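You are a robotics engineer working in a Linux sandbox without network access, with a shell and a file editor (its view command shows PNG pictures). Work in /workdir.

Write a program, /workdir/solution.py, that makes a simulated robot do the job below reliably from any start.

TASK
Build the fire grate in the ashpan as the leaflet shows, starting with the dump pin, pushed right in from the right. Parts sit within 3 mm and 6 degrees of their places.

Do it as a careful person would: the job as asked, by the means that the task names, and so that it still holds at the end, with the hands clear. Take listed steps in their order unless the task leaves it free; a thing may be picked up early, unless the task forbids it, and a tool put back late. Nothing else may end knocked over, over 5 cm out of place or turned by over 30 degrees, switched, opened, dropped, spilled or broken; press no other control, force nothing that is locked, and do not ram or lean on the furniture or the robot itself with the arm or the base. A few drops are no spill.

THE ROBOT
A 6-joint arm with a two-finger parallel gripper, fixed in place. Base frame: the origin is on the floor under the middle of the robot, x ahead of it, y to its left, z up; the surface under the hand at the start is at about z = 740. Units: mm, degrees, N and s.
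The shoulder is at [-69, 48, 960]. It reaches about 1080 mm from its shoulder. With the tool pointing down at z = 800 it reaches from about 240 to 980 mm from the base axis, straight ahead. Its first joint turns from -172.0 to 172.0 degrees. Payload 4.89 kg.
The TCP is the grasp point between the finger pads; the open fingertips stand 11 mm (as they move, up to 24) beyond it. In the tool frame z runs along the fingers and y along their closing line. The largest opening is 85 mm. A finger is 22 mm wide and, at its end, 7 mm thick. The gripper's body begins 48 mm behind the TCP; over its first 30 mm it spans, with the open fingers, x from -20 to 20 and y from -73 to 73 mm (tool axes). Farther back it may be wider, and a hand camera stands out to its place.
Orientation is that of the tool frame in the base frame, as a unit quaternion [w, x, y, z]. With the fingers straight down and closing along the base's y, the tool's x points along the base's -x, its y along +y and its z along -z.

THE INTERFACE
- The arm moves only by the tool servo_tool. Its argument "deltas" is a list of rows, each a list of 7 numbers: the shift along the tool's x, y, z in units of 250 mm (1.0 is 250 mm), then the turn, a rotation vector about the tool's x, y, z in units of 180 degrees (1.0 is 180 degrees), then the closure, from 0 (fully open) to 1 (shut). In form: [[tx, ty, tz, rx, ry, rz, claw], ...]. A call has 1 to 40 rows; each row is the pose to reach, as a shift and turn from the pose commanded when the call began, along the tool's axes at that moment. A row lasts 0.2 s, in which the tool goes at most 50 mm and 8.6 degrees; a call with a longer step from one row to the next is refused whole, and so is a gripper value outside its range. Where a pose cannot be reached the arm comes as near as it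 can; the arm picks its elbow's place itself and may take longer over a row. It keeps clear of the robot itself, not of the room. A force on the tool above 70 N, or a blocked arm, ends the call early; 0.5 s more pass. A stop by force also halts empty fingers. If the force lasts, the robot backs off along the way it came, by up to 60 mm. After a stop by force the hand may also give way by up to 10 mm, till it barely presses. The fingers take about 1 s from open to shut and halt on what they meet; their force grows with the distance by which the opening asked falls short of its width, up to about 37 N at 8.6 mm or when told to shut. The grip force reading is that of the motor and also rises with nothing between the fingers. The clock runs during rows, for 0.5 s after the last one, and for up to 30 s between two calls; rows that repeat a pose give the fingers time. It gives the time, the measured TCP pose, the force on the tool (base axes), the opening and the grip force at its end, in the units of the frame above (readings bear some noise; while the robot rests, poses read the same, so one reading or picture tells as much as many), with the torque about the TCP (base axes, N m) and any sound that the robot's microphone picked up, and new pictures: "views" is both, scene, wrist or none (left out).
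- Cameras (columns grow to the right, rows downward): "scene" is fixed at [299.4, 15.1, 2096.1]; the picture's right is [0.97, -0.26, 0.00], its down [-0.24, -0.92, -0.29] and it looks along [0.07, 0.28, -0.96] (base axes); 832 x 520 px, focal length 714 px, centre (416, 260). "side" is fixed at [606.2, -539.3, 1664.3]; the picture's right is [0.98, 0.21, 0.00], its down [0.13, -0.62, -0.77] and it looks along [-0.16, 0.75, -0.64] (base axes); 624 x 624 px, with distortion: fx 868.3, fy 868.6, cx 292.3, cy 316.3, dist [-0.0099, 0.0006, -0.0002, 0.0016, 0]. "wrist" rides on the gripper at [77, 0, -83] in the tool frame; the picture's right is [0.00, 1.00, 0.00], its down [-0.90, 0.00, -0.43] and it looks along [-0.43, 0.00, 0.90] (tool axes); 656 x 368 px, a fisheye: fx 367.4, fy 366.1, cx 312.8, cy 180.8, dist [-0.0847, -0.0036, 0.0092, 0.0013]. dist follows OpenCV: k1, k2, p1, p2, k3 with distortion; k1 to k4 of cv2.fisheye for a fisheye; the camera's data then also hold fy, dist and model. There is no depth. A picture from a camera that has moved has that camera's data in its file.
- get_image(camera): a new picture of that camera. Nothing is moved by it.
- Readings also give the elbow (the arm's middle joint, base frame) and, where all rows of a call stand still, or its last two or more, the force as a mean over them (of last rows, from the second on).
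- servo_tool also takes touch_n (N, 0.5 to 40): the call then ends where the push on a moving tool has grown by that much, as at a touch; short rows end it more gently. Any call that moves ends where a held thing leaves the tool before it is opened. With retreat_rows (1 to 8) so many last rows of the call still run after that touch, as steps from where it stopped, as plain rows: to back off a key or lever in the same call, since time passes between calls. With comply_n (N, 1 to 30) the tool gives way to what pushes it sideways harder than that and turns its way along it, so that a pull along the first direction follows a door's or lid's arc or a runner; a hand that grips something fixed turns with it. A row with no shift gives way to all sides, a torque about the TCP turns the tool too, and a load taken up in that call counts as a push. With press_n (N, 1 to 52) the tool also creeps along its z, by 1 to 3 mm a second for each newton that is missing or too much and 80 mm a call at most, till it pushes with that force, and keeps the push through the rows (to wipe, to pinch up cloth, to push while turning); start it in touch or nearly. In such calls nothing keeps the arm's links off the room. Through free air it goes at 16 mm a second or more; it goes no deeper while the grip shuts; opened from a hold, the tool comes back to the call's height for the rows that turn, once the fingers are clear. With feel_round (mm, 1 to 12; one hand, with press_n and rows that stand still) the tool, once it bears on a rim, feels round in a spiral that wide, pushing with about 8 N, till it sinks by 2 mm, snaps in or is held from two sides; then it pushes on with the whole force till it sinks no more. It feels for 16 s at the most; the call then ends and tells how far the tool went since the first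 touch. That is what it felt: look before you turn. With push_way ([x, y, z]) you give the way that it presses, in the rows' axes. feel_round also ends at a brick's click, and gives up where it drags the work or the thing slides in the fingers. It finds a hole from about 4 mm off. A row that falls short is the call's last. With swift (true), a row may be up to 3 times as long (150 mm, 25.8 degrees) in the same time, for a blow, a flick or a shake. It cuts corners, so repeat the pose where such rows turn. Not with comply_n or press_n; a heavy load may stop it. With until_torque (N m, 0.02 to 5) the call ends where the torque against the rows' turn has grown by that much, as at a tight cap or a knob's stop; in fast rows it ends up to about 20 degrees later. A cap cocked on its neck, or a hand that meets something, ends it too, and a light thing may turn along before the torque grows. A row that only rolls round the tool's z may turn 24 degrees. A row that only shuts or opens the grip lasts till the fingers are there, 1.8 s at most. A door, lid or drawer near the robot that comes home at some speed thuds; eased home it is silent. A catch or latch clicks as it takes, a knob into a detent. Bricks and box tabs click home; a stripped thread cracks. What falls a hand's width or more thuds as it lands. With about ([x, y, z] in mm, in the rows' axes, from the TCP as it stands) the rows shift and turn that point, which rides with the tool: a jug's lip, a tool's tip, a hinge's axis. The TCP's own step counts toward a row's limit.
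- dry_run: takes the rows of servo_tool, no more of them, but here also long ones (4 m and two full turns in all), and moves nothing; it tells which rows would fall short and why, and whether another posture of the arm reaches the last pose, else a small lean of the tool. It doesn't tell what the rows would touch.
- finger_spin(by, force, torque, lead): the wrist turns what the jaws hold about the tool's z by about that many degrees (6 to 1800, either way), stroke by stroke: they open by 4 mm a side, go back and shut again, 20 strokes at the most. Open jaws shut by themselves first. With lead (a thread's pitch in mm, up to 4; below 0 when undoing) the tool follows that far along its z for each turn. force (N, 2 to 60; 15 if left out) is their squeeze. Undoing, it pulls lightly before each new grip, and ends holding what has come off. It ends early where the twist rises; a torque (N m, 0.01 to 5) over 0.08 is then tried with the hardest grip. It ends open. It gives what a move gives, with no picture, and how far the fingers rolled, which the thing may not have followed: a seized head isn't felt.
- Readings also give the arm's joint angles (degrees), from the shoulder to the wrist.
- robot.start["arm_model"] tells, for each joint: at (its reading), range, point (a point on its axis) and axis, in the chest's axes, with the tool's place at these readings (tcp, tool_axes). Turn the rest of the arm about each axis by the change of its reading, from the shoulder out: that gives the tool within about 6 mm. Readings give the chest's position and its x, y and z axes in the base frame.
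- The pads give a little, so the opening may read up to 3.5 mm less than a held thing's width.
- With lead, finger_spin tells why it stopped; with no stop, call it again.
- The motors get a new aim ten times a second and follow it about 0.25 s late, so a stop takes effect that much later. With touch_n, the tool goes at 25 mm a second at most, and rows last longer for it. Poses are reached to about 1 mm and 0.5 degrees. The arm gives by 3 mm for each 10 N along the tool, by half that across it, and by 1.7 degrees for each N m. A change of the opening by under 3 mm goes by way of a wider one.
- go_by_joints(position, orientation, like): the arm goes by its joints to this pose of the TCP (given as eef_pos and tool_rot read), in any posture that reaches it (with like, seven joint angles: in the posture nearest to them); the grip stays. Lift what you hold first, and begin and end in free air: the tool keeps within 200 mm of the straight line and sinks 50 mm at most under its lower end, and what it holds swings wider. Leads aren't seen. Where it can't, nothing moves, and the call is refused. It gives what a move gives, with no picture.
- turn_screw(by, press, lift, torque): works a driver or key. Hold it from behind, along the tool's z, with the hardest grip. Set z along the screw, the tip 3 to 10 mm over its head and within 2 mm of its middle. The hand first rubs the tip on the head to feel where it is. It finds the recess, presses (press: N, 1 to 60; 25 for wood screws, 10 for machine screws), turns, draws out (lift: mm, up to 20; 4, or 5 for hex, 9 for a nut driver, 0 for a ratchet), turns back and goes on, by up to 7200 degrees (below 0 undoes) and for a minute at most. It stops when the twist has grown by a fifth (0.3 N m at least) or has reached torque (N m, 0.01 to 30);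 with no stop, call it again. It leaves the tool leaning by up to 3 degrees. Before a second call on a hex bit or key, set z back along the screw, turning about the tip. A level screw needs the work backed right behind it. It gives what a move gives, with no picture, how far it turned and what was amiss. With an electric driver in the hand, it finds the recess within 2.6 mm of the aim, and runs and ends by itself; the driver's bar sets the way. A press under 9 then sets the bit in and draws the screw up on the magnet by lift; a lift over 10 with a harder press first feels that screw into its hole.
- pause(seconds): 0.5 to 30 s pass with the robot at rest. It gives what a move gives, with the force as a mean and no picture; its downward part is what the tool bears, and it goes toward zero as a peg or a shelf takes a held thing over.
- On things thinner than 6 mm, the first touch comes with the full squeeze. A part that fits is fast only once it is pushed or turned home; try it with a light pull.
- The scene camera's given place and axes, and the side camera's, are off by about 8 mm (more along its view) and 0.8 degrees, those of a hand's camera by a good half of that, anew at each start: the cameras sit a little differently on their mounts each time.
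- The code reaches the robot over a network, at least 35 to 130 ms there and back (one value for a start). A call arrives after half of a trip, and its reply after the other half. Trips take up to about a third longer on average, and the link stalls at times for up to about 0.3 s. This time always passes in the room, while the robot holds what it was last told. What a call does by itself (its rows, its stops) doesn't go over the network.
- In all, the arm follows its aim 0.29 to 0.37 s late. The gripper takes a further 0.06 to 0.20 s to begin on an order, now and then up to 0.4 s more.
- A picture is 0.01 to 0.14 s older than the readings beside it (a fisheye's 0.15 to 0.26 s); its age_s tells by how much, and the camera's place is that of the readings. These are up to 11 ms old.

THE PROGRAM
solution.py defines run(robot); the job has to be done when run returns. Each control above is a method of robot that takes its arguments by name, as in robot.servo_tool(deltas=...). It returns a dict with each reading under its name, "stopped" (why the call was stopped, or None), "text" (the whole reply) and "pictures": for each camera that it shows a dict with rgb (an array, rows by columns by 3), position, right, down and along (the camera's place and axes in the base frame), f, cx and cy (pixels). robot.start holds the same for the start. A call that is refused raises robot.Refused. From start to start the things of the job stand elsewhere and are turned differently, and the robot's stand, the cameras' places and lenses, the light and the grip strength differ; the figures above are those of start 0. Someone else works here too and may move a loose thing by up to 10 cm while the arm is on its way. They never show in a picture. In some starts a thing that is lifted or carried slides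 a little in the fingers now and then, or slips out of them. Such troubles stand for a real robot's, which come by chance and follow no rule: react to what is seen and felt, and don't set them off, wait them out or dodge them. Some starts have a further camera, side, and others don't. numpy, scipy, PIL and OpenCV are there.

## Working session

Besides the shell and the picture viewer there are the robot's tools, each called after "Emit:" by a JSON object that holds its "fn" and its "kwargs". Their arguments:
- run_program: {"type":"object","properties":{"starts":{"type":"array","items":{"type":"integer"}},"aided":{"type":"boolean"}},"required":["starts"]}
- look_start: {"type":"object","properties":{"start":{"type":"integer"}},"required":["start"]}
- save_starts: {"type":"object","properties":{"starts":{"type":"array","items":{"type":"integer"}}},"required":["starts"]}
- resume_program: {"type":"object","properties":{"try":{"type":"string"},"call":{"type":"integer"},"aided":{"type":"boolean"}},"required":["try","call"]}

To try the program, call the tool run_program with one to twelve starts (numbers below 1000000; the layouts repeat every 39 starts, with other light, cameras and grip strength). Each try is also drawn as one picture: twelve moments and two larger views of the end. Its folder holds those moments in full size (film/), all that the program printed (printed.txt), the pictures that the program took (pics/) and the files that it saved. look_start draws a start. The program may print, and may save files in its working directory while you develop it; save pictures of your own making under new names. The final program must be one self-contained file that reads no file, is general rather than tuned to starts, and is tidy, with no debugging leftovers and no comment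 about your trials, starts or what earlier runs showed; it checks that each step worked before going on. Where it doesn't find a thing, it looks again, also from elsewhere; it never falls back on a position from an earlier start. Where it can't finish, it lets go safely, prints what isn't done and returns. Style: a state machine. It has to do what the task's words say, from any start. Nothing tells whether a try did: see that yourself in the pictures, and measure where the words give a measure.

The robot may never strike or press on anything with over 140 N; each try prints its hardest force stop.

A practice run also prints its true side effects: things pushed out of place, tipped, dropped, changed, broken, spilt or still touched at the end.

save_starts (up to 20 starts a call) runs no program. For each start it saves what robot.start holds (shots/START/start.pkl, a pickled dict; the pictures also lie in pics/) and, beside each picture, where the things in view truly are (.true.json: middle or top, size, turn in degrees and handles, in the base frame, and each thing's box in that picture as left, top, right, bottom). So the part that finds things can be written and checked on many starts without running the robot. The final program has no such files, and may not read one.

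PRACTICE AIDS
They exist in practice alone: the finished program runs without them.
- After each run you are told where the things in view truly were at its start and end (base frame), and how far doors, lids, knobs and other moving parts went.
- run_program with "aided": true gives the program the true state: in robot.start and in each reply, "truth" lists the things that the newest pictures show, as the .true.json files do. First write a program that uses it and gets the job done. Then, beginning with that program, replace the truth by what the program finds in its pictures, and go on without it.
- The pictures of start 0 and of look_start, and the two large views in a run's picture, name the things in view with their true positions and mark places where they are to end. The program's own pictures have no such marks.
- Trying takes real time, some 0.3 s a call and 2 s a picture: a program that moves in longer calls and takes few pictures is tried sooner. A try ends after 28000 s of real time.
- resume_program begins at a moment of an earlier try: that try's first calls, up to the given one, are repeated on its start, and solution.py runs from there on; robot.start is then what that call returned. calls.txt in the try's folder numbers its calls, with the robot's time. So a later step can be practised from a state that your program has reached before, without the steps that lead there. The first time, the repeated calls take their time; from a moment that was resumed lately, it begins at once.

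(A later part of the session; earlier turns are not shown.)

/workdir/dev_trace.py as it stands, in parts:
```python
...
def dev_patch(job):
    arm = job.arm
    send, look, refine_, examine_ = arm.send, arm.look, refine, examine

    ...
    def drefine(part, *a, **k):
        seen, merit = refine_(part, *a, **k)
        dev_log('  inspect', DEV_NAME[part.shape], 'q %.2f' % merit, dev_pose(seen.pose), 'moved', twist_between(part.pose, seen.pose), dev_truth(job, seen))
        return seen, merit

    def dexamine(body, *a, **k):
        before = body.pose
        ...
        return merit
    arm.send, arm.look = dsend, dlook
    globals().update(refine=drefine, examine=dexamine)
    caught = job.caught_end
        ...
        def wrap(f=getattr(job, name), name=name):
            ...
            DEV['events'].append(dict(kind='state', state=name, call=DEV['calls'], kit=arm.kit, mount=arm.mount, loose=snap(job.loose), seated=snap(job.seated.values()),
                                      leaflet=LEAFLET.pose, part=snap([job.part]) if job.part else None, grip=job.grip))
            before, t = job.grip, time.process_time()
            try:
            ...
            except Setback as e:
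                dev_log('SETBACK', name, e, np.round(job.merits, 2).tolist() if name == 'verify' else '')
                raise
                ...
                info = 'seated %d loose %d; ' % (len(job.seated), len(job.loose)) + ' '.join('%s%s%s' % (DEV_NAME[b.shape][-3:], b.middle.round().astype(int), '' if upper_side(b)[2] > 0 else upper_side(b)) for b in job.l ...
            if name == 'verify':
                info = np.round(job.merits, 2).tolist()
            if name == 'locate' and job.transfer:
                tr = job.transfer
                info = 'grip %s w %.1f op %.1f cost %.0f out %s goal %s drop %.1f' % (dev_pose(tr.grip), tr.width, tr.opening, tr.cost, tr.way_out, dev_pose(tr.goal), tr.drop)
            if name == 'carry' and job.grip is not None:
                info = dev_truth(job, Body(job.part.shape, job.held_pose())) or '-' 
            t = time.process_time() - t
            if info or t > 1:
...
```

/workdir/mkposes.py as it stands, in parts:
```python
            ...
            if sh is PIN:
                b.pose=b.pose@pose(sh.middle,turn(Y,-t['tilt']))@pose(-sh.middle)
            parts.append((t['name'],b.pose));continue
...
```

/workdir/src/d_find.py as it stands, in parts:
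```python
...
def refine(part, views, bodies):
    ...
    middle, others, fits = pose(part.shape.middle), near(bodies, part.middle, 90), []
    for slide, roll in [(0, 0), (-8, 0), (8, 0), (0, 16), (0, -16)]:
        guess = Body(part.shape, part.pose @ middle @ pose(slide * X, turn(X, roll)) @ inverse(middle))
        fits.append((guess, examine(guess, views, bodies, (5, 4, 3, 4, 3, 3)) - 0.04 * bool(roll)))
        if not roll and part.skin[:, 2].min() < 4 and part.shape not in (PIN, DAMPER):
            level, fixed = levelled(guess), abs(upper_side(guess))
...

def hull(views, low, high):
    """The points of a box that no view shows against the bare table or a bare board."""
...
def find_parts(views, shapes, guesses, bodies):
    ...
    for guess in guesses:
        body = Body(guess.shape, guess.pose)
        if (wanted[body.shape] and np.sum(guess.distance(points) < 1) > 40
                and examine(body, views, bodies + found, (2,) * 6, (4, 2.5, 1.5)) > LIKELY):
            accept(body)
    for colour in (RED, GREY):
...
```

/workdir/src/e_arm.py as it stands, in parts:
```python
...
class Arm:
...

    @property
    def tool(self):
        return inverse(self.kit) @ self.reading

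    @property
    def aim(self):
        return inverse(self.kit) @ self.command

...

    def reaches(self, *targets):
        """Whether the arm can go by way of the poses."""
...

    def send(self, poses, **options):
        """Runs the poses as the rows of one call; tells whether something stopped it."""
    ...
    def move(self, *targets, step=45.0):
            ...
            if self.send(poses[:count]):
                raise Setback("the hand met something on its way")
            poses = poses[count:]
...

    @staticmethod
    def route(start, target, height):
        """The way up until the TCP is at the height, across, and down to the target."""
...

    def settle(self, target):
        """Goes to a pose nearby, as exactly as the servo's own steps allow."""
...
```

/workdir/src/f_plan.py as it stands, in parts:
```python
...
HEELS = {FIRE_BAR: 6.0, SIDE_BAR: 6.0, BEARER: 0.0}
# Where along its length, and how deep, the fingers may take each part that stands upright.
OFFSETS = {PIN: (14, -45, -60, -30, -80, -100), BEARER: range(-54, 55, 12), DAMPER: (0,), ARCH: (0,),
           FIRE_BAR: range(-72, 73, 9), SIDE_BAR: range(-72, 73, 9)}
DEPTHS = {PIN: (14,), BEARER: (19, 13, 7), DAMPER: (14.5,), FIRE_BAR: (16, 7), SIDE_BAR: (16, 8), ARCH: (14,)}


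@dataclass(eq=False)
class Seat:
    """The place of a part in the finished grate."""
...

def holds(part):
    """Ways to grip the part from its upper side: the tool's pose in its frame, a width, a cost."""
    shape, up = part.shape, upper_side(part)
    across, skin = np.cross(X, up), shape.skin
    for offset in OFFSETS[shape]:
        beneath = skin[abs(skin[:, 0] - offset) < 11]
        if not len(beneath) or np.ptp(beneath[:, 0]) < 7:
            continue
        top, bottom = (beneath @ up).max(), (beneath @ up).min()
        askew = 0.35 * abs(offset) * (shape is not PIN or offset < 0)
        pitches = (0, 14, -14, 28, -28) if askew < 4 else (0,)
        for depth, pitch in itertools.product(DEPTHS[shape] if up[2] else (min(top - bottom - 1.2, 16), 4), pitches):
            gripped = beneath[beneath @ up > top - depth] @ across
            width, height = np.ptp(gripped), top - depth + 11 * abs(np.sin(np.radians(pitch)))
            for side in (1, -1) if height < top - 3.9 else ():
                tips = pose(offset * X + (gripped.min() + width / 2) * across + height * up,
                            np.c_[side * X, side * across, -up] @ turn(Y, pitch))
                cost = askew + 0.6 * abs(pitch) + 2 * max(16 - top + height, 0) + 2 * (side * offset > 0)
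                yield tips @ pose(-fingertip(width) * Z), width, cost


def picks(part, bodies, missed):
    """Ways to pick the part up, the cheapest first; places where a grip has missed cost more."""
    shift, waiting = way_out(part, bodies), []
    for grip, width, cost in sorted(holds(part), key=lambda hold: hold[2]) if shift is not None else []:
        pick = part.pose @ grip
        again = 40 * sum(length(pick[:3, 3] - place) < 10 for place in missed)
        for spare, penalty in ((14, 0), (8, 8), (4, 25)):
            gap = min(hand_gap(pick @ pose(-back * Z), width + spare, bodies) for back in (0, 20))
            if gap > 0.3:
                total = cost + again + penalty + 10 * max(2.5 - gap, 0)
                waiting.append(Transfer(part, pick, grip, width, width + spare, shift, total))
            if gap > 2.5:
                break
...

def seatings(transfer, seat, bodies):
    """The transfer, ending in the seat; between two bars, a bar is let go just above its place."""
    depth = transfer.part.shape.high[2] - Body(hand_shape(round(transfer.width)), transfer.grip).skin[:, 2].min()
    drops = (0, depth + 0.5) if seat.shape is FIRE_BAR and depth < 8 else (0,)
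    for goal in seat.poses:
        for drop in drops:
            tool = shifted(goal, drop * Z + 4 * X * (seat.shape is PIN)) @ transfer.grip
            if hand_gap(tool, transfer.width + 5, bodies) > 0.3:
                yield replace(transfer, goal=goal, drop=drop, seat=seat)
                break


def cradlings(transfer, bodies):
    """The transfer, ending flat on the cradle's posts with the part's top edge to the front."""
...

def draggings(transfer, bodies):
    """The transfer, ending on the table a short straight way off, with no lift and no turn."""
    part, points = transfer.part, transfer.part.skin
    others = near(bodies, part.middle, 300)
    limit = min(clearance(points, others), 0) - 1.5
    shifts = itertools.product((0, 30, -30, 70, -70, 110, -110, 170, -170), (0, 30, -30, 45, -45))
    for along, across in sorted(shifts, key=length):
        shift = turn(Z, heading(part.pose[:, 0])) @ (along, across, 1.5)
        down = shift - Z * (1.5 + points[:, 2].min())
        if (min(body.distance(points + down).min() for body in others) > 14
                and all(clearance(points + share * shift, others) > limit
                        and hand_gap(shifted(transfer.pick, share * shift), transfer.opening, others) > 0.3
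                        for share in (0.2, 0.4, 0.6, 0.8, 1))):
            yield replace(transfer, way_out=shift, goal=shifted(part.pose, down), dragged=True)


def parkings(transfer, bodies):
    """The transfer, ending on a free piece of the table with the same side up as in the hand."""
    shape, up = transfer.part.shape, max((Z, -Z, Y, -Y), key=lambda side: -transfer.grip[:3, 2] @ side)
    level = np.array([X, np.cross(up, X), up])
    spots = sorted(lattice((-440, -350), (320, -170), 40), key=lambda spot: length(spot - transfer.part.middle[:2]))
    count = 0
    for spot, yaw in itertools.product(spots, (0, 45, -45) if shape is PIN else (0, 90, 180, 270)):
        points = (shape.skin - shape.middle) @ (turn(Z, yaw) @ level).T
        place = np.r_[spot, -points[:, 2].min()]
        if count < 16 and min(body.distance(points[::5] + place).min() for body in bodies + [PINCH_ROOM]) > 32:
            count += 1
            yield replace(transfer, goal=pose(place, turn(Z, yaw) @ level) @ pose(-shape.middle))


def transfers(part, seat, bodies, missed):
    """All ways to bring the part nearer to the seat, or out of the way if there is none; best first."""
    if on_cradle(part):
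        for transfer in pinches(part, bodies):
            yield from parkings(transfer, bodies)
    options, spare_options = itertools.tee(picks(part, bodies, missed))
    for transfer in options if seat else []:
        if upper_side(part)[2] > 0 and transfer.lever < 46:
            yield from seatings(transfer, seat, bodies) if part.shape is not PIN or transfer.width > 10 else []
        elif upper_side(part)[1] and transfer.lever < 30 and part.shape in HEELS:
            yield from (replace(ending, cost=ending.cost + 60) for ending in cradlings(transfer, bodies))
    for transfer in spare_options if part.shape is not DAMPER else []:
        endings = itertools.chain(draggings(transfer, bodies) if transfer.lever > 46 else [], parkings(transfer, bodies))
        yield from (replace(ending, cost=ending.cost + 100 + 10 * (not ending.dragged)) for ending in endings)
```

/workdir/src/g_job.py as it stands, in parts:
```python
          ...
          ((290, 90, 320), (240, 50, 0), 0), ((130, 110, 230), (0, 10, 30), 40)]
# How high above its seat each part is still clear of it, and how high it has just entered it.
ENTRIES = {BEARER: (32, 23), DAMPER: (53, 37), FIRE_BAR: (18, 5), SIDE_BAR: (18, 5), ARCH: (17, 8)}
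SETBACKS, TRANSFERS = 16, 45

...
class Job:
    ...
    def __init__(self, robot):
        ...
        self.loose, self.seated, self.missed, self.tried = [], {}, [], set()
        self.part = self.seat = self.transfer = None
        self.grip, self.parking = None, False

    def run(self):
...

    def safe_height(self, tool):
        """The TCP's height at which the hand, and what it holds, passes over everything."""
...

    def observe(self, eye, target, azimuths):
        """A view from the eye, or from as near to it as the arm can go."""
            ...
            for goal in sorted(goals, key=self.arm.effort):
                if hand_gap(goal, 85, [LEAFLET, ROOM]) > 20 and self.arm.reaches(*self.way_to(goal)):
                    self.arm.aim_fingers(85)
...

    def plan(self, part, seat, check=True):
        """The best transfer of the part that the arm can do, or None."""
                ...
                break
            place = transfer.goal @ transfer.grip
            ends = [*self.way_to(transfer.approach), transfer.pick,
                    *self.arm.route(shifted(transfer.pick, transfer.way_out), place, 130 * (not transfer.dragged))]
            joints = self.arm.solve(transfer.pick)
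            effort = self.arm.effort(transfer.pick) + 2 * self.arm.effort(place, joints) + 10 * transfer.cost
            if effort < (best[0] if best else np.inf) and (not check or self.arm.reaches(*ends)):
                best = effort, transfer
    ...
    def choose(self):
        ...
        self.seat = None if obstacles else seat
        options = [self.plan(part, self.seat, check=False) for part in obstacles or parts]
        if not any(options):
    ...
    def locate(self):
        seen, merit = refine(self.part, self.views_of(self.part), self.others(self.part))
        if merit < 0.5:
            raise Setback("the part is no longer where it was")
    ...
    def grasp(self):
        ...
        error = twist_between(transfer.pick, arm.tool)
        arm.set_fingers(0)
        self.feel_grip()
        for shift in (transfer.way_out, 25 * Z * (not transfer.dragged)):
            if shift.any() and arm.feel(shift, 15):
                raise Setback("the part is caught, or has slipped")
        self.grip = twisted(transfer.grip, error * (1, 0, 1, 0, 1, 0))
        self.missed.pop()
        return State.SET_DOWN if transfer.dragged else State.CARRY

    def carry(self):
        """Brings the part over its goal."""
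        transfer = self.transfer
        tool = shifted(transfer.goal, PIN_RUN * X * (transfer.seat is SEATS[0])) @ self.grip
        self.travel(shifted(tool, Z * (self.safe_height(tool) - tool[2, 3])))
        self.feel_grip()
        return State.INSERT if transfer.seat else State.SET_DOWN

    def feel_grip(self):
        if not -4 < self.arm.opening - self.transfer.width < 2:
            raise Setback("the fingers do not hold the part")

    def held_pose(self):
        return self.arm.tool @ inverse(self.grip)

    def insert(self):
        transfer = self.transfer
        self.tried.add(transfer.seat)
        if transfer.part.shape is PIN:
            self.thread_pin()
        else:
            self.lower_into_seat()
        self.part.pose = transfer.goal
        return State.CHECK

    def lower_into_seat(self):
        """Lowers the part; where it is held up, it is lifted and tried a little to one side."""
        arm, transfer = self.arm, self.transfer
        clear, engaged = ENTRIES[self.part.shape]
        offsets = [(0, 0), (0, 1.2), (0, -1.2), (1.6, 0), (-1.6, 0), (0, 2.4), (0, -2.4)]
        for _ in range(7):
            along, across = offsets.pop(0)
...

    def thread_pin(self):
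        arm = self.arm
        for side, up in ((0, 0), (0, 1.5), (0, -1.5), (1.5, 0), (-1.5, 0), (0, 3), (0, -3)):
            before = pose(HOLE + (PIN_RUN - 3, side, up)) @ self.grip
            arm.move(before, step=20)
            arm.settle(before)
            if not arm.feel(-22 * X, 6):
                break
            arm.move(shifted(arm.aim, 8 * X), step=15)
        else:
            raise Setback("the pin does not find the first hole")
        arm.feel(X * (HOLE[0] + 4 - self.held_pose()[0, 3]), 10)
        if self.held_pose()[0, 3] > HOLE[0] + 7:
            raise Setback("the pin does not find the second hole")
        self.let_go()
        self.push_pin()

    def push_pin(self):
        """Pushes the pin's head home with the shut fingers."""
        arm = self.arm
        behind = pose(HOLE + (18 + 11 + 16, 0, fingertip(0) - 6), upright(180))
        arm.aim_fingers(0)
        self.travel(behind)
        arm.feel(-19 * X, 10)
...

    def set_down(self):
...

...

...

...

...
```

```bash
cd /workdir; cat > a.py <<'E'
from rp import *
for s in range(39):
    K=true_kit(s);arm=Arm(R(start(s)));arm.kit=K
    arm.joints=arm.solve(pose((0,-100,200),upright(270)),-10)
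    base=apply(inverse(K),arm.chest[:3,3])
    out=[]
    for z in (80,125,165):
        js=[arm.solve(pose((185,114,z),upright(a)),-10) for a in (0,)]
        out.append(None if js[0] is None else round(js[0][3]))
    j=arm.solve(pose((220,-45,60),upright(0)),-10)
    if out[2] is None or out[2]<45 or abs(j[0])>80: print(s,base.round(),out,j.round())
E
python3 a.py; grep -v " T " runs/017_start52/trace.txt | cut -c1-200 | tail -12;  grep -v " T " runs/017_start67/trace.txt | cut -c1-250 | tail -22
```

```text
1 [-200. -701.  220.] [49, 46, 43] [ -46.   44.    0.   81.  125.   90. -136.]
3 [-200. -700.  220.] [49, 47, 43] [ -46.   44.   -0.   81.  125.   90. -136.]
7 [-150. -750.  220.] [40, 37, 33] [   8.   45.   -0.   79.  124.   90. -127.]
12 [-150. -749.  220.] [41, 37, 33] [ -40.   46.   -0.   78.  123.   90. -130.]
13 [-200. -800.  220.] [None, None, None] [   8.   54.    0.   62.  116.   90. -127.]
14 [-100. -750.  220.] [46, 43, 39] [  12.   43.   -0.   83.  126.   90. -123.]
16 [-200. -750.  220.] [31, 27, 22] [   5.   48.   -0.   73.  121.   90. -130.]
23 [-150. -801.  220.] [4, None, None] [  11.   51.   -0.   68.  119.   90. -124.]
24 [-100. -750.  220.] [46, 43, 39] [  12.   43.    0.   83.  126.   90. -123.]
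26 [ -99. -800.  220.] [23, 17, 6] [  14.   48.   -0.   73.  121.   90. -121.]
28 [ 201. -699.  220.] [59, 57, 54] [-109.   36.    0.   95.  132.   90. -109.]
30 [-100. -750.  220.] [46, 43, 39] [  12.   43.    0.   83.  126.   90. -123.]
32 [-100. -750.  220.] [46, 43, 39] [  12.   43.    0.   83.  126.   90. -123.]
33 [-200. -750.  220.] [31, 27, 22] [   5.   48.    0.   73.  121.   90. -130.]
38 [ -99. -699.  220.] [52, 50, 47] [ -86.   42.    0.   85.  127.   90. -131.]
170 230s CARRY T-est [0 0.2 -0.9] yaw 0 tilt 1
173 234s entry [-4.8 0.3 2.6] [28 -212 50] CAUGHT 1
179 242s entry [-0.9 -1.5 -0.5] [14 14 -40] 
180 245s feel 12 [-30.7 45.5 68.8][180 0 0] F [-0.4 -5.8 1.2] op 6.2 
188 253s inspect toothed bearer q 0.65 [-0.2 45.2 29.7][0 0 0] moved [-0.2 0.2 -0.3 0.3 0.1 0] T-est [-0.6 0.5 0.3] yaw -0 tilt 0
188 253s SETBACK choose no part can be gripped for the damper 
230 294s SURVEY (2 cpu) seated 3 loose 10; bar[-280 -35 29] bar[-190 -35 29] bar[-310 -35 24] bar[-130 -35 24] per[185 114 39] bar[-87 32 14] bar[-17 -132 17] rch[-292 110 21] bar[-397 -72 14] bar[-27
230 294s SETBACK choose no part can be gripped for the damper 
272 336s SURVEY (2 cpu) seated 3 loose 10; bar[-280 -35 29] bar[-190 -35 29] bar[-310 -35 24] bar[-130 -35 24] per[185 115 39] bar[-87 32 14] bar[-17 -131 18] rch[-292 109 21] bar[-397 -72 14] bar[-27
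272 336s SETBACK choose no part can be gripped for the damper 
314 379s SURVEY (2 cpu) seated 3 loose 10; bar[-280 -35 29] bar[-190 -35 29] bar[-310 -35 24] bar[-130 -35 24] per[185 115 39] bar[-87 32 14] bar[-17 -131 18] rch[-292 110 20] bar[-397 -72 14] bar[-27
314 379s SETBACK choose no part can be gripped for the damper 
1 0s FIND_KIT (1 cpu) 
35 32s dry 2 would fall short: row 1, 2 (row 1: the arm would meet the robot's body; short by 94.0 mm and 6.0 degrees; another posture of the arm reaches the last pose)
36 32s dry 2 would fall short: row 1, 2 (row 1: the arm would meet the robot's body; short by 87.0 mm and 11.0 degrees; another posture of the arm reaches the last pose)
37 32s dry 2 would fall short: row 1, 2 (row 1: the arm would meet the robot's body; short by 82.0 mm and 4.0 degrees; another posture of the arm reaches the last pose)
38 32s dry 2 would fall short: row 1, 2 (row 1: the arm would meet the robot's body; short by 76.0 mm and 9.0 degrees; another posture of the arm reaches the last pose)
39 32s dry 2 would fall short: row 1, 2 (row 1: the arm would meet the robot's body; short by 90.0 mm and 9.0 degrees; another posture of the arm reaches the last pose)
40 32s dry 2 would fall short: row 1, 2 (row 1: the arm would meet the robot's body; short by 71.0 mm and 2.0 degrees; another posture of the arm reaches the last pose)
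41 32s dry 2 would fall short: row 1, 2 (row 1: the arm would meet the robot's body; short by 63.0 mm and 8.0 degrees; another posture of the arm reaches the last pose)
42 32s dry 2 would fall short: row 1, 2 (row 1: the arm would meet the robot's body; short by 78.0 mm and 9.0 degrees; another posture of the arm reaches the last pose)
43 32s dry 1 would fall short: row 1 (row 1: the arm would meet the robot's body; short by 131.0 mm and 4.0 degrees; another posture of the arm reaches the last pose)
44 32s dry 1 would fall short: row 1 (row 1: the arm would meet the robot's body; short by 108.0 mm and 16.0 degrees; another posture of the arm reaches the last pose)
45 32s dry 2 would fall short: row 1, 2 (row 1: the arm would meet the robot's body; short by 68.0 mm and 9.0 degrees; another posture of the arm reaches the last pose)
51 37s SURVEY (8 cpu) seated 0 loose 13; bar[-280 -35 29] bar[-190 -35 29] bar[-160 -35 24] per[185 115 39] rer[185 75 20] rer[185 31 20] bar[-376 67 14] pin[293 -106 6] bar[-160 -169 14] bar[-47 -112 14] bar[-408 -89 14] rch[-158 125 21] bar[2 83 22
57 52s inspect dump pin q 0.89 [268.6 -53.9 7.7][0 -2 115] moved [0.4 0.1 -0.4 0 -0.5 0.1] T-est [-0.1 1 0.6] yaw -0 tilt 2
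58 52s dry 11 would fall short: row 3, 6 (row 3: the arm would meet the robot's body; short by 11.0 mm and 7.0 degrees; another posture of the arm reaches the last pose)
59 52s dry 21 would fall short: row 7, 8, 9, 11, 12 (row 7: the arm would meet the robot's body; short by 3.0 mm and 14.0 degrees; another posture of the arm reaches the last pose)
60 52s LOCATE grip [19.8 0 20][180 -14 180] w 16.0 op 30.0 cost 18 out [0 0 0] goal [63.3 -45 27][0 0 0] drop 0.0
71 74s SETBACK carry the arm fell short 
```

```bash
cd /workdir; grep -h "inspect" runs/01[37]_start*/trace.txt | grep -v "T none" | awk '{k=$4" "$5; for(i=1;i<=NF;i++) if($i=="q") q=$(i+1); print k, q}' | sort | awk '{a[$1" "$2]=a[$1" "$2]" "$3} END{for(k in a) print k":"a[k]}' | cut -c1-420; grep -h VERIFY runs/01*/trace.txt; grep -h -A1 "entry" runs/017_start*/trace.txt | grep -c CAUGHT;  grep -h "entry" runs/017_start*/trace.txt | wc -l
```

```text
steel fire: 0.84 0.86
dump pin: 0.46 0.67 0.68 0.69 0.70 0.71 0.72 0.73 0.74 0.74 0.78 0.82 0.83 0.84 0.86 0.86 0.87 0.87 0.88 0.89 0.90 0.91 0.92 0.95
grey fire: 0.34 0.70 0.71 0.74 0.74 0.75 0.76 0.78 0.78 0.79 0.79 0.80 0.81 0.81 0.82 0.82 0.82 0.83 0.83 0.83 0.84 0.85 0.85 0.85 0.86 0.86 0.86 0.86 0.87 0.87 0.87 0.87 0.88 0.88 0.88 0.89 0.89 0.89 0.89 0.89 0.89 0.89 0.89 0.89 0.90 0.90 0.91 0.91 0.91 0.91 0.91 0.91 0.91 0.92 0.92 0.92 0.92 0.92 0.92 0.93 0.93 0.93 0.93 0.93 0.93 0.93 0.93 0.93 0.93 0.94 0.94 0.94 0.94 0.94 0.94 0.94 0.94 0.94 0.95 0.95 0.95 0.95
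tall side: 0.83 0.86 0.87 0.88 0.89 0.89 0.91 0.93 0.93 0.94 0.95 0.95 0.95 0.95 0.95 0.95 0.96 0.97 0.97
toothed bearer: 0.21 0.48 0.50 0.51 0.51 0.52 0.53 0.53 0.55 0.55 0.56 0.57 0.58 0.58 0.58 0.58 0.58 0.59 0.60 0.60 0.60 0.60 0.61 0.61 0.61 0.62 0.62 0.62 0.63 0.64 0.64 0.64 0.65 0.65 0.65 0.66 0.66 0.67 0.68 0.69 0.75
red damper: 0.66 0.67 0.73 0.75 0.76 0.76 0.76 0.77 0.78 0.79 0.81 0.84 0.85 0.86
557 872s VERIFY (1 cpu) [0.63, 0.69, 0.48, 0.54, 0.92, 0.91, 0.86, 0.92, 0.8, 0.93, 0.85, 0.85, 0.72]
496 711s VERIFY [0.57, 0.57, 0.44, 0.55, 0.95, 0.9, 0.8, 0.85, 0.62, 0.68, 0.82, 0.84, 0.71]
13
92
```

```bash
cd /workdir; grep -h "inspect toothed" runs/017_start45/trace.txt | cut -c1-120; cat > a.py <<'E'
from rp import *
T=Try('017_start45')
import re
calls=[int(l.split()[0]) for l in open(T.dir+'/trace.txt') if 'inspect toothed' in l]
ims=[]
for c in calls[:2]:
    vs=T.views(c-7,c)[-2:];loose,seated,part=T.bodies(c)
    others=FIXTURES+[b for b in loose+seated if not np.allclose(b.pose,part.pose)]
    g,m=refine(part,vs,others);print(c,m,g.middle)
    ims+=[crop_overlay(v,g,3,size=(420,620),blockers=others) for v in vs]
montage(ims,4,'pics/a.png')
E
python3 a.py
```

```text
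80 117s inspect toothed bearer q 0.58 [185.1 30.2 5.5][0 0 0] moved [-0.1 0.1 -0.2 0 0.3 0.1] T-est [-0.1 0 0.5] yaw 0 t
103 150s inspect toothed bearer q 0.61 [0 -45 29][0 0 0] moved [0 0 -1 -0.2 0 0] T-est [-1 0.1 1] yaw 0 tilt 0
109 157s inspect toothed bearer q 0.48 [185.9 79.1 8.5][12 -1 0] moved [0.9 3.9 2.5 12.6 -0.6 0] T-est [-0.7 -1.1 -2.2] 
157 206s inspect toothed bearer q 0.65 [185.1 75.3 5.6][1 0 0] moved [0.1 0 -0.3 0.2 0 0.1] T-est [0 0 0.4] yaw 0 tilt 0
179 240s inspect toothed bearer q 0.67 [-0.1 45.2 29.7][0 0 0] moved [-0.1 0.2 -0.3 0.3 0.1 -0.1] T-est [0.1 0 0.3] yaw 
80 0.578326081493645 [185.08  30.15  18.5 ]
103 0.6030090550212273 [ -0.05 -45.01  42.04]
```

View /workdir/pics/a.png

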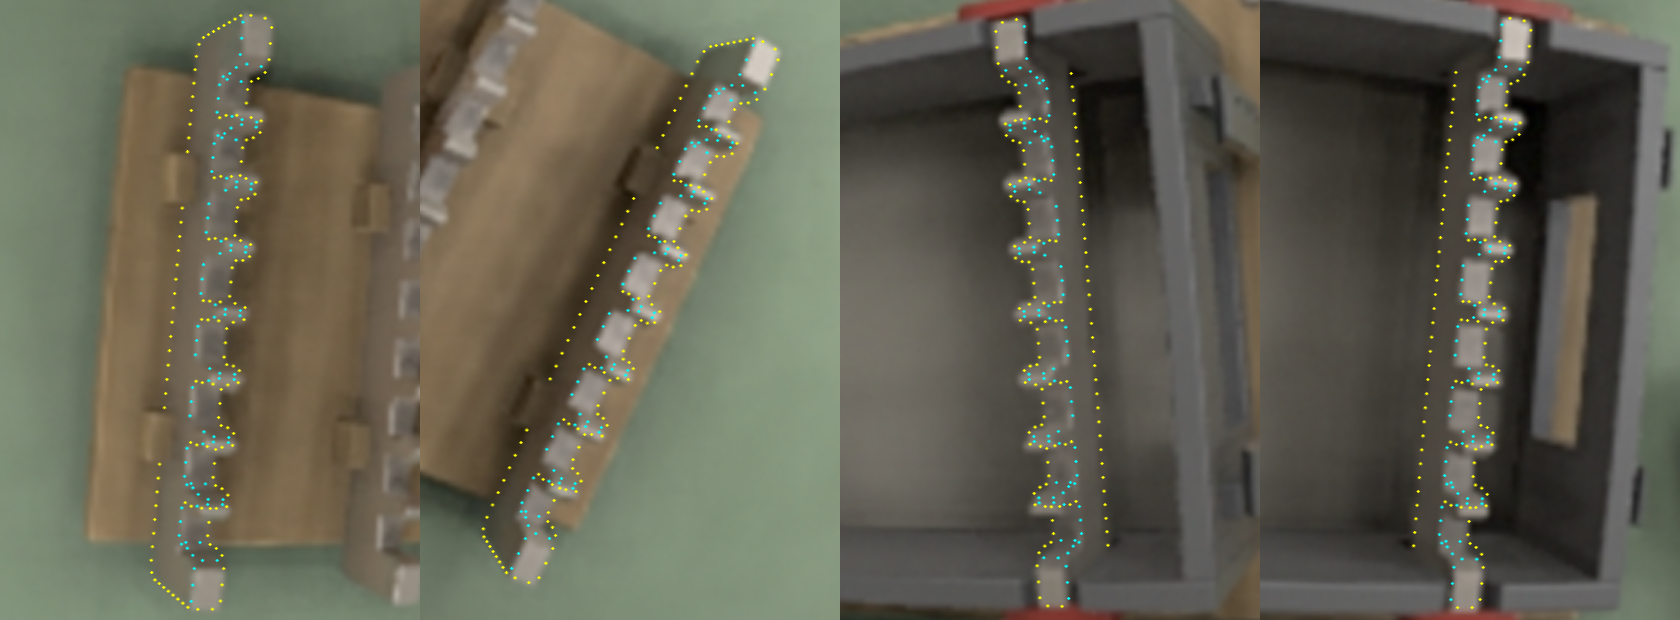

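```bash
cd /workdir; cat > e.py <<'E'
from ed import *
between('f','# Where along its length, and how deep','@dataclass(eq=False)\nclass Seat','''# Where along its length, and how deep, the fingers may take each part that stands upright.
OFFSETS = {PIN: (14, -45, -60, -30, -80, -100), BEARER: range(-54, 55, 12), DAMPER: (0,), ARCH: (0, -56, 56),
           FIRE_BAR: range(-72, 73, 9), SIDE_BAR: range(-72, 73, 9)}
DEPTHS = {PIN: (14,), BEARER: (19, 13, 7), DAMPER: (14.5,), FIRE_BAR: (16, 9, 6), SIDE_BAR: (16, 8), ARCH: (14,)}


''')
between('f','def holds(part):','def picks(','''def holds(part):
    """Ways to grip the part from its upper side: the tool's pose in its frame, a width, a cost."""
    shape, up = part.shape, upper_side(part)
    across, skin = np.cross(X, up), shape.skin
    for offset in OFFSETS[shape]:
        beneath = skin[abs(skin[:, 0] - offset) < 11]
        if not len(beneath) or np.ptp(beneath[:, 0]) < 7:
            continue
        top, bottom = (beneath @ up).max(), (beneath @ up).min()
        askew = 0.35 * abs(offset) * (shape is not PIN or offset < 0)
        leans = (0, 14, -14, 28, -28) if askew < 4 else -np.sign(offset) * np.arange(0, 41 if askew > 18 else 1, 20)
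        for depth, lean in itertools.product(DEPTHS[shape] if up[2] else (min(top - bottom - 1.2, 16), 4), leans):
            gripped = beneath[beneath @ up > top - depth] @ across
            slant, width = np.sin(np.radians(lean)), np.ptp(gripped)
            height = top - depth + 11 * abs(slant)
            centre = (offset + 12 * slant) * X + (gripped.min() + width / 2) * across + height * up
            for side in (1, -1):
                tips = pose(centre, np.c_[side * X, side * across, -up] @ turn(Y, side * lean))
                cost = askew + 0.6 * abs(lean) + 2 * max(16 - top + height, 0) + 2 * (side * offset > 0)
                yield tips @ pose(-fingertip(width) * Z), width, cost


def slanted_holds(part):
    """Ways to grip the damper's knob from the front, or its tab from the back, standing or lying."""
    for way, width, corner in ((1, 14, (0, -3, 55)), (-1, 24, (0, -6, 56))) if part.shape is DAMPER else ():
        for lean, side in itertools.product((45, 30, 60), (1, -1)):
            rotation = turn(X, way * lean) @ upright(90 * side)
            tips = pose(corner - 11 * way * side * rotation[:, 0], rotation)
            if (part.pose @ tips)[2, 2] < -0.45:
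                yield tips @ pose(-fingertip(width) * Z), width, 40 + 0.3 * abs(lean - 45)


''')
sub('f','''    for grip, width, cost in sorted(holds(part), key=lambda hold: hold[2]) if shift is not None else []:''','''    ways = sorted([*holds(part), *slanted_holds(part)], key=lambda hold: hold[2])
    for grip, width, cost in ways if shift is not None else []:''')
between('f','def seatings(','def cradlings(','''def seatings(transfer, seat, bodies):
    """The transfer, ending in the seat; where the fingers have no room, it is let go just above it."""
    for goal in seat.poses:
        for drop in np.arange(0, 14 if seat.shape in (FIRE_BAR, DAMPER) else 1):
            tool = shifted(goal, drop * Z + 4 * X * (seat.shape is PIN)) @ transfer.grip
            if hand_gap(tool, transfer.width + 5, bodies) > 0.3:
                yield replace(transfer, goal=goal, drop=drop, seat=seat)
                break


''')
between('f','def draggings(','def transfers(','''def draggings(transfer, bodies):
    """The transfer, ending on the table a short straight way off, with no lift and no turn."""
    part, points = transfer.part, transfer.part.skin
    others = near(bodies, part.middle, 300)
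    limit = min(clearance(points, others), 0) - 1.5
    grip, width, _ = min(holds(part), key=lambda hold: hold[2])
    shifts = itertools.product((0, 30, -30, 70, -70, 110, -110, 170, -170), (0, 20, -20, 45, -45))
    for along, across in sorted(shifts, key=length):
        shift = turn(Z, heading(part.pose[:, 0])) @ (along, across, 1.5)
        down = shift - Z * (1.5 + points[:, 2].min())
        if (min(body.distance(points + down).min() for body in others) > 8
                and hand_gap(shifted(part.pose, down) @ grip, width + 14, others) > 5
                and all(clearance(points + share * shift, others) > limit
                        and hand_gap(shifted(transfer.pick, share * shift), transfer.opening, others) > 0.3
                        for share in (0.2, 0.4, 0.6, 0.8, 1))):
            yield replace(transfer, way_out=shift, goal=shifted(part.pose, down), dragged=True)


def parkings(transfer, bodies, roll=0):
    """The transfer, ending on a free piece of the table, with the side up that faces the hand.

    With a roll, the part is set down so far over that it falls on its next side.
    """
    shape, up = transfer.part.shape, max((Z, -Z, Y, -Y), key=lambda side: -transfer.grip[:3, 2] @ side)
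    level = np.array([X, np.cross(up, X), up]) @ turn(X, roll * (up[1] or 1))
    spots = sorted(lattice((-440, -330), (320, -170), 40), key=lambda spot: length(spot - transfer.part.middle[:2]))
    count = 0
    for spot, yaw in itertools.product(spots, (0, 45, -45) if shape is PIN else (0, 90, 180, 270)):
        points = (shape.skin - shape.middle) @ (turn(Z, yaw) @ level).T
        place = np.r_[spot, -points[:, 2].min()]
        if count < 16 and min(body.distance(points[::5] + place).min() for body in bodies + [PINCH_ROOM]) > 32 + roll:
            count += 1
            goal = pose(place, turn(Z, yaw) @ level) @ pose(-shape.middle)
            if not roll or hand_gap(goal @ transfer.grip, transfer.width + 6, bodies) > 1:
                yield replace(transfer, goal=goal)


''')
between('f','def transfers(',None,'''def transfers(part, seat, bodies, missed):
    """All ways to bring the part nearer to the seat, or out of the way if there is none; best first."""
    shape, up = part.shape, upper_side(part)
    if on_cradle(part):
        for transfer in pinches(part, bodies):
            yield from parkings(transfer, bodies)
    options, spare_options = itertools.tee(picks(part, bodies, missed))
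    for transfer in options if seat else []:
        from_above = transfer.grip[2, 2] < -0.45
        if from_above and transfer.lever < 46 and (shape is not PIN or transfer.width > 10):
            yield from seatings(transfer, seat, bodies)
        elif up[1] and transfer.lever < 30 and shape in HEELS:
            yield from (replace(ending, cost=ending.cost + 60) for ending in cradlings(transfer, bodies))
        elif (up[2] < 0 or up[1] and shape is ARCH) and (transfer.lever < 30 or up[2] and shape is ARCH):
            roll = 35 if shape is not ARCH else 56 if up[2] else 65
            yield from (replace(ending, cost=ending.cost + 60) for ending in parkings(transfer, bodies, roll))
    for transfer in spare_options if shape is not DAMPER or up[1] else []:
        endings = itertools.chain(draggings(transfer, bodies) if transfer.lever > 46 else [], parkings(transfer, bodies))
        yield from (replace(ending, cost=ending.cost + 100 + 10 * (not ending.dragged)) for ending in endings)


''')
sub('f','''    @property
    def lever(self):''','''    @property
    def place(self):
        """The part's pose from which it goes straight to its goal."""
        return shifted(self.goal, PIN_RUN * X * (self.seat is SEATS[0]))

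    @property
    def lever(self):''')

sub('g','''# How high above its seat each part is still clear of it, and how high it has just entered it.
ENTRIES = {BEARER: (32, 23), DAMPER: (53, 37), FIRE_BAR: (18, 5), SIDE_BAR: (18, 5), ARCH: (17, 8)}
''','''# How high above its seat each part is still clear of it, has just entered it, and can be let go.
ENTRIES = {BEARER: (32, 23, 14), DAMPER: (53, 37, 20), FIRE_BAR: (18, 5, 7), SIDE_BAR: (18, 5, 7), ARCH: (17, 8, 7)}
# The room that is left for a part that has slid down in the fingers.
SLIDE = 8.0
''')
between('g','    def safe_height(self','    def observe(self','''    def overhead(self, tool, held=None):
        """The tool, raised or lowered to where the hand and a part that it holds pass over everything."""
        top = max([70] + [body.skin[:, 2].max() for body in self.others(self.part) if body.shape.colour])
        lowest = Body(hand_shape(40), tool).skin[:, 2].min()
        if held:
            lowest = min(lowest, apply(tool @ inverse(held.grip), held.part.shape.skin)[:, 2].min() - SLIDE)
        return shifted(tool, Z * (top + 12 - lowest))

    def way(self, start, target, held=None):
        """The way up from the start, across, and down to the target."""
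        height = max(self.overhead(end, held)[2, 3] for end in (start, target))
        low = [end for end in (start, target) if end[2, 3] < height - 1]
        return [shifted(end, Z * (height - end[2, 3])) for end in low] + [target]

    def travel(self, target, held=None):
        self.arm.move(*self.way(self.arm.aim, target, held))

''')
sub('g','self.arm.reaches(*self.way_to(goal))','self.arm.reaches(*self.way(self.arm.aim, goal))')
between('g','            place = transfer.goal @ transfer.grip','            joints = self.arm.solve(transfer.pick)','''            place, lifted = transfer.place @ transfer.grip, shifted(transfer.pick, transfer.way_out)
            ends = [*self.way(self.arm.aim, transfer.approach), transfer.pick,
                    *([place] if transfer.dragged else self.way(lifted, place, transfer))]
''')
sub('g','''            if effort < (best[0] if best else np.inf) and (not check or self.arm.reaches(*ends)):''','''            if effort < (best[0] if best else np.inf) and self.arm.reaches(*ends, ask=ask):''')
sub('g','def plan(self, part, seat, check=True):','def plan(self, part, seat, ask=True):')
sub('g','check=False','ask=False')
between('e','    def reaches(self','    def send(self','''    def reaches(self, *targets, ask=True):
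        """Whether the arm can go by way of the poses, by its model and, if asked, by a dry run."""
        if any(self.effort(target) == np.inf for target in targets):
            return False
        rows = ask and self.rows(self.path(targets, 150, 30)[:40])
        return not ask or "every row is in reach" in self.robot.dry_run(deltas=rows)["text"]

''')
between('e','    @staticmethod\n    def route(','    def settle(','')
sub('e','''                raise Setback("the hand met something on its way")''','''                raise Setback("the part has slipped out" if "left the tool" in self.text else "the hand met something")''')
sub('g','if merit < 0.5:','if merit < LIKELY:')
between('g','        arm.set_fingers(0)\n','    def thread_pin(','''        arm.set_fingers(0)
        self.held = self.transfer = replace(transfer, grip=twisted(transfer.grip, error * (1, 0, 1, 0, 1, 0)))
        self.feel_grip()
        for shift in (transfer.way_out, 25 * Z * (not transfer.dragged)):
            if shift.any() and arm.feel(shift, 15):
                self.held = None
                raise Setback("the part is caught, or has slipped out")
        self.missed.pop()
        return State.SET_DOWN if transfer.dragged else State.CARRY

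    def carry(self):
        """Brings the part over its goal."""
        held = self.held
        self.travel(self.overhead(held.place @ held.grip, held), held)
        self.feel_grip()
        return State.INSERT if held.seat else State.SET_DOWN

    def feel_grip(self):
        if not max(self.held.width - 4, 0.6) < self.arm.opening < self.held.width + 2:
            self.held = None
            raise Setback("the fingers do not hold the part")

    def held_pose(self):
        return self.arm.tool @ inverse(self.held.grip)

    def insert(self):
        self.tried.add(self.held.seat)
        if self.part.shape is PIN:
            self.thread_pin()
            self.push_pin()
        else:
            self.lower_into_seat()
        return State.CHECK

    def lower_into_seat(self):
        """Lowers the part; where it is held up, it is lifted and tried a little to one side."""
        arm, held = self.arm, self.held
        clear, entered, safe = ENTRIES[self.part.shape]
        offsets = [(0, 0), (0, 1.2), (0, -1.2), (1.6, 0), (-1.6, 0), (0, 2.4), (0, -2.4)]
        for _ in range(7):
            along, across = offsets.pop(0)
            above = shifted(held.goal @ pose((along, across, 0)), (clear + SLIDE) * Z) @ held.grip
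            arm.move(above, step=20)
            arm.settle(above)
            force, moment = arm.force, arm.moment
            blocked = arm.feel(-Z * (clear + SLIDE - max(entered, held.drop)), 12)
            end = self.caught_end(arm.force - force, arm.moment - moment) if self.part.shape is BEARER else 0
            if end:
                offsets.insert(0, (along - 1.4 * end, across))
            elif not blocked and held.drop < entered:
                arm.feel(-Z * (entered - (held.drop or -1.5)), 12)
            self.feel_grip()
            height = self.held_pose()[2, 3] - held.goal[2, 3]
            if height < max(safe, held.drop + 1.5) and not end:
                return self.let_go()
            arm.move(shifted(arm.aim, Z * (clear + SLIDE - height)), step=15)
        raise Setback("the part does not go into its seat")

    def caught_end(self, push, moment):
        """The end of the held part, 1 or -1, that alone bears a push from below; else 0."""
        place = self.held_pose()
        moment = (moment + np.cross(self.arm.tool[:3, 3] - place[:3, 3], push)) @ place[:3, 1]
        alone = push[2] > 2.5 and abs(moment) > 35 * push[2] and abs(push @ place[:3, 1]) < 0.5 * push[2]
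        return -np.sign(moment) * alone

''')
between('g','    def thread_pin(','    def push_pin(','''    def thread_pin(self):
        """Feels for the hole in the right wall, then swings the pin's tip to feel for that in the left."""
        arm = self.arm
        for side, up in ((0, 0), (0, 1.5), (0, -1.5), (1.5, 0), (-1.5, 0), (0, 4.5), (0, 3), (0, 6), (0, -3), (0, 8)):
            before = shifted(self.held.place, (-3, side, up)) @ self.held.grip
            arm.move(before, step=20)
            arm.settle(before)
            if not arm.feel(-22 * X, 6):
                break
            arm.move(shifted(arm.aim, 8 * X), step=15)
            self.feel_grip()
        else:
            raise Setback("the pin does not find the first hole")
        for pitch, yaw in ((0, 0), (0.9, 0), (-0.9, 0), (0, 0.9), (0, -0.9), (1.8, 0), (-1.8, 0)):
            if pitch or yaw:
                swing = pose(HOLE, turn(Y, pitch) @ turn(Z, yaw)) @ pose(-HOLE)
                arm.move(swing @ shifted(before, X * (22 - PIN_RUN)), step=15)
            arm.feel(X * (HOLE[0] + 4 - self.held_pose()[0, 3]), 10)
            self.feel_grip()
            if self.held_pose()[0, 3] < HOLE[0] + 7:
                return self.let_go()
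        raise Setback("the pin does not find the second hole")

''')
between('g','    def set_down(self','    def verify(self','''    def set_down(self):
        arm, held = self.arm, self.held
        above = shifted(held.goal, (4 + SLIDE * (not held.dragged)) * Z) @ held.grip
        arm.move(above, step=25)
        arm.settle(above)
        arm.feel(-(10 + SLIDE) * Z, 6)
        self.feel_grip()
        self.let_go()
        return State.CHOOSE if abs(held.goal[2, 1:3]).max() > 0.99 else State.SURVEY

    def let_go(self):
        """Opens a little and draws the fingers back."""
        self.arm.set_fingers(self.held.width + 6)
        self.part.pose, self.held, self.parking = self.held.goal, None, False
        self.arm.move(self.arm.aim @ pose(-30 * Z), step=15)

    def check(self):
        """Looks whether the part has stayed in its seat."""
        seat, views, others = self.transfer.seat, self.views_of(self.part), self.others(self.part)
        seen, merit = confirm(self.part, views, others)
        if merit < LIKELY or not seat.holds(unrolled(seen)):
            self.part.pose = seen.pose
            raise Setback(f"{seat.name} is not in its place")
        self.settle_in(seat, self.part)
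        return State.CHOOSE

''')
sub('g','''        self.merits = []
        for seat, part in list(self.seated.items()):
            seen = Body(part.shape, part.pose)
            merit = examine(seen, views, self.others(part), (2,) * 6, (4, 2.5, 1.5))
            self.merits.append(merit)
''','''        for seat, part in list(self.seated.items()):
            seen, merit = confirm(part, views, self.others(part))
''')
between('g','    def recover(self','    def finish(self','''    def recover(self):
        """Backs away; a part still in the fingers is put down on the table. Then it looks anew."""
        arm, held = self.arm, self.held
        if held and arm.opening > max(held.width - 4, 0.6) and not self.parking:
            self.parking = True
            arm.feel(X * max(held.place[0, 3] - self.held_pose()[0, 3], 0) if held.seat is SEATS[0] else 30 * Z, 20)
            for self.held in parkings(replace(held, seat=None, dragged=False), self.others(self.part)):
                if arm.reaches(*self.way(arm.aim, self.held.goal @ held.grip, held)):
                    return State.CARRY
        self.withdraw()
        return State.SURVEY

    def withdraw(self):
        arm = self.arm
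        arm.set_fingers(min(arm.opening + 8, 85))
        self.held, self.parking = None, False
        with suppress(Setback):
            arm.move(arm.aim @ pose(-30 * Z), step=15)
            arm.move(self.way(arm.aim, arm.aim)[0])

''')
sub('g','''        self.part = self.seat = self.transfer = None
        self.grip, self.parking = None, False
''','''        self.part = self.seat = self.transfer = self.held = None
        self.parking = False
''')
sub('d','''def hull(views''','''def confirm(part, views, bodies):
    """The part as the views show it, and its merit; it is looked for more widely unless it fits well."""
    seen = Body(part.shape, part.pose)
    merit = examine(seen, views, bodies, (2,) * 6, (4, 2.5, 1.5))
    if merit > (0.5 if part.shape is BEARER else 0.62):
        return seen, merit
    other, other_merit = refine(part, views, bodies)
    return (other, other_merit) if other_merit > merit + 0.1 else (seen, merit)


def hull(views''')
sub('d','''    for slide, roll in [(0, 0), (-8, 0), (8, 0), (0, 16), (0, -16)]:
        guess = Body(part.shape, part.pose @ middle @ pose(slide * X, turn(X, roll)) @ inverse(middle))
        fits.append((guess, examine(guess, views, bodies, (5, 4, 3, 4, 3, 3)) - 0.04 * bool(roll)))
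        if not roll and part.skin[:, 2].min() < 4 and part.shape not in (PIN, DAMPER):''','''    for slide, roll, pitch in [(0, 0, 0), (-8, 0, 0), (8, 0, 0), (0, 16, 0), (0, -16, 0), (0, 0, 7), (0, 0, -7)]:
        step = pose(slide * X, turn(X, roll) @ turn(Y, pitch))
        guess = Body(part.shape, shifted(part.pose, 0.8 * abs(pitch) * Z) @ middle @ step @ inverse(middle))
        fits.append((guess, examine(guess, views, bodies, (5, 4, 3, 4, 3, 3)) - 0.04 * bool(roll or pitch)))
        if not roll and not pitch and part.skin[:, 2].min() < 4 and part.shape not in (PIN, DAMPER):''')
sub('d','''        body = Body(guess.shape, guess.pose)
        if (wanted[body.shape] and np.sum(guess.distance(points) < 1) > 40
                and examine(body, views, bodies + found, (2,) * 6, (4, 2.5, 1.5)) > LIKELY):
            accept(body)''','''        if wanted[guess.shape] and np.sum(guess.distance(points) < 1) > 40:
            body, merit = confirm(guess, views, bodies + found)
            if merit > LIKELY:
                accept(body)''')
sub('dev_trace.py','grip=job.grip))','held=job.held and job.held.grip))')
sub('dev_trace.py','before, t = job.grip, time.process_time()','t = time.process_time()')
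sub('dev_trace.py',", np.round(job.merits, 2).tolist() if name == 'verify' else '')",")")
sub('dev_trace.py',"""            if name == 'verify':
                info = np.round(job.merits, 2).tolist()
""","")
sub('dev_trace.py',"job.grip is not None","job.held")
between('dev_trace.py','    def dexamine(','    arm.send, arm.look = ','''    def dconfirm(body, *a, **k):
        seen, merit = confirm_(body, *a, **k)
        if DEV['state'] == 'check' or DEV['state'] == 'verify' and merit < 0.55:
            dev_log('  confirm', DEV_NAME[body.shape], 'q %.2f' % merit, dev_pose(seen.pose), 'moved', twist_between(body.pose, seen.pose), dev_truth(job, seen))
        return seen, merit
''')
sub('dev_trace.py','refine_, examine_ = arm.send, arm.look, refine, examine','refine_, confirm_ = arm.send, arm.look, refine, confirm')
sub('dev_trace.py','examine=dexamine','confirm=dconfirm')
sub('dev_trace.py',"""        dev_log('  inspect',""","""        DEV['state'] != 'survey' and dev_log('  inspect',""")
E
python3 e.py; cat > t_seq.py <<'E'
from rp import *
exec(open('/workdir/src/g_job.py').read())
P=ld('poses.pkl');NAME={v:k for k,v in SHAPE_OF.items()}
def fresh(s):
    job=Job(R(start(s)));arm=job.arm;arm.kit=true_kit(s);home=pose((0,-100,200),upright(270));arm.joints=arm.solve(home,-10);arm.reading=arm.command=arm.kit@home
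    job.loose=[unrolled(Body(SHAPE_OF[n],p)) for n,p in P[s]];return job
def play(job,until=13):
    out=[]
    while len(job.seated)<until and job.transfers<30:
        try: job.choose()
        except Setback as e: out.append('FAIL '+str(e));break
        t=job.plan(job.part,job.seat,ask=False);p=job.part
        tilt=np.degrees(np.arccos(-t.pick[2,2]))
        if not t.seat or t.cost>20 or tilt>12: out.append('%s%s c%d t%d%s'%(NAME[p.shape][-3:],p.middle.round().astype(int),t.cost,tilt,'' if t.seat else (' drag' if t.dragged else ' ->')+str(t.goal[:3,3].round().astype(int))))
        p.pose=t.goal
        if t.seat: job.settle_in(t.seat,p)
    return out
if __name__=='__main__':
    for s in map(int,sys.argv[1:]):
        t0=time.time();out=play(fresh(s));print(s,'%.0fs'%(time.time()-t0),'; '.join(out),flush=True)
E
(python3 t_seq.py 0 6 13 23 28 22 35 38 > /tmp/s1.txt 2>&1 &) ; timeout 500 python3 t_seq.py 8 26 16 27 29 33 25 2; sleep 20; cat /tmp/s1.txt
```

```text
8 150s pin[156 -20   6] c6 t45; bar[   7 -151   15] c110 t0 ->[ -20 -270    0]; bar[ 70 115   3] c86 t0 ->[170 -94  26]; bar[ 170 -108   26] c0 t55 ->[ 100 -270    0]
26 3s FAIL no part can be gripped for the dump pin
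16 160s pin[121 -60   6] c187 t30 ->[ 341 -189    8]; per[185 114  39] c16 t14
/workdir/t_seq.py:13: RuntimeWarning: invalid value encountered in arccos
  tilt=np.degrees(np.arccos(-t.pick[2,2]))
0 157s bar[ -64 -111    3] c89 t0 ->[170 -94  26]; bar[ 170 -108   26] c0 t55 ->[ 100 -270    0]
6 219s bar[ -3 110   3] c173 t20 drag[-113  116    4]; bar[-113  130    4] c80 t0 ->[170 -94  26]; bar[ 170 -108   26] c0 t54 ->[ 100 -270    0]/workdir/t_seq.py:13: RuntimeWarning: invalid value encountered in arccos
  tilt=np.degrees(np.arccos(-t.pick[2,2]))
```

```bash
cd /workdir; pkill -f t_seq; sed -i "s/turn(Y,-t\['tilt'\])/turn(Y,-2.1*(t['centre'][2]<749))/" mkposes.py; python3 mkposes.py >/dev/null; sed -i 's/np.arccos(-t.pick\[2,2\])/np.arccos(min(-t.pick[2,2],1))/' t_seq.py; cat > a.py <<'E'
from t_seq import *
import cProfile,pstats
job=fresh(1)
cProfile.run('print(play(job,8))','/tmp/p');pstats.Stats('/tmp/p').sort_stats('cumtime').print_stats(22)
E
python3 a.py | cut -c1-150 | grep -v "^$"
```

```text
[]
Wed Dec 23 00:48:28 2026    /tmp/p
         17413899 function calls (17407557 primitive calls) in 110.889 seconds
   Ordered by: cumulative time
   List reduced from 228 to 22 due to restriction <22>
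   ncalls  tottime  percall  cumtime  percall filename:lineno(function)
        1    0.000    0.000  110.893  110.893 {built-in method builtins.exec}
        1    0.000    0.000  110.893  110.893 <string>:1(<module>)
        1    0.000    0.000  110.893  110.893 /workdir/t_seq.py:7(play)
       31    0.008    0.000  110.877    3.577 <string>:99(plan)
      286    0.002    0.000  108.428    0.379 /workdir/src/f_plan.py:239(transfers)
     6786    0.273    0.000  107.353    0.016 /workdir/src/f_plan.py:92(hand_gap)
   184347    0.253    0.000  105.113    0.001 /workdir/src/a_geom.py:254(distance)
   184347   11.574    0.000  100.423    0.001 /workdir/src/a_geom.py:193(distance)
        8    0.000    0.000   99.005   12.376 <string>:165(choose)
   896633   22.090    0.000   87.500    0.000 /workdir/src/a_geom.py:99(distance)
      284    0.027    0.000   78.167    0.275 /workdir/src/f_plan.py:145(picks)
14188/9046    0.016    0.000   77.290    0.009 {built-in method builtins.min}
     7578    0.084    0.000   77.280    0.010 /workdir/src/f_plan.py:153(<genexpr>)
  2188190   59.591    0.000   59.591    0.000 {method 'reduce' of 'numpy.ufunc' objects}
   918833    0.357    0.000   42.062    0.000 {method 'max' of 'numpy.ndarray' objects}
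      453    0.038    0.000   30.250    0.067 /workdir/src/f_plan.py:183(seatings)
   904532    0.701    0.000   23.341    0.000 /workdir/src/a_geom.py:54(length)
   300478    5.344    0.000    5.427    0.000 /workdir/src/a_geom.py:36(apply)
   115393    0.110    0.000    5.096    0.000 /workdir/src/d_find.py:15(near)
    75153    0.040    0.000    2.506    0.000 /workdir/src/a_geom.py:260(skin)
```

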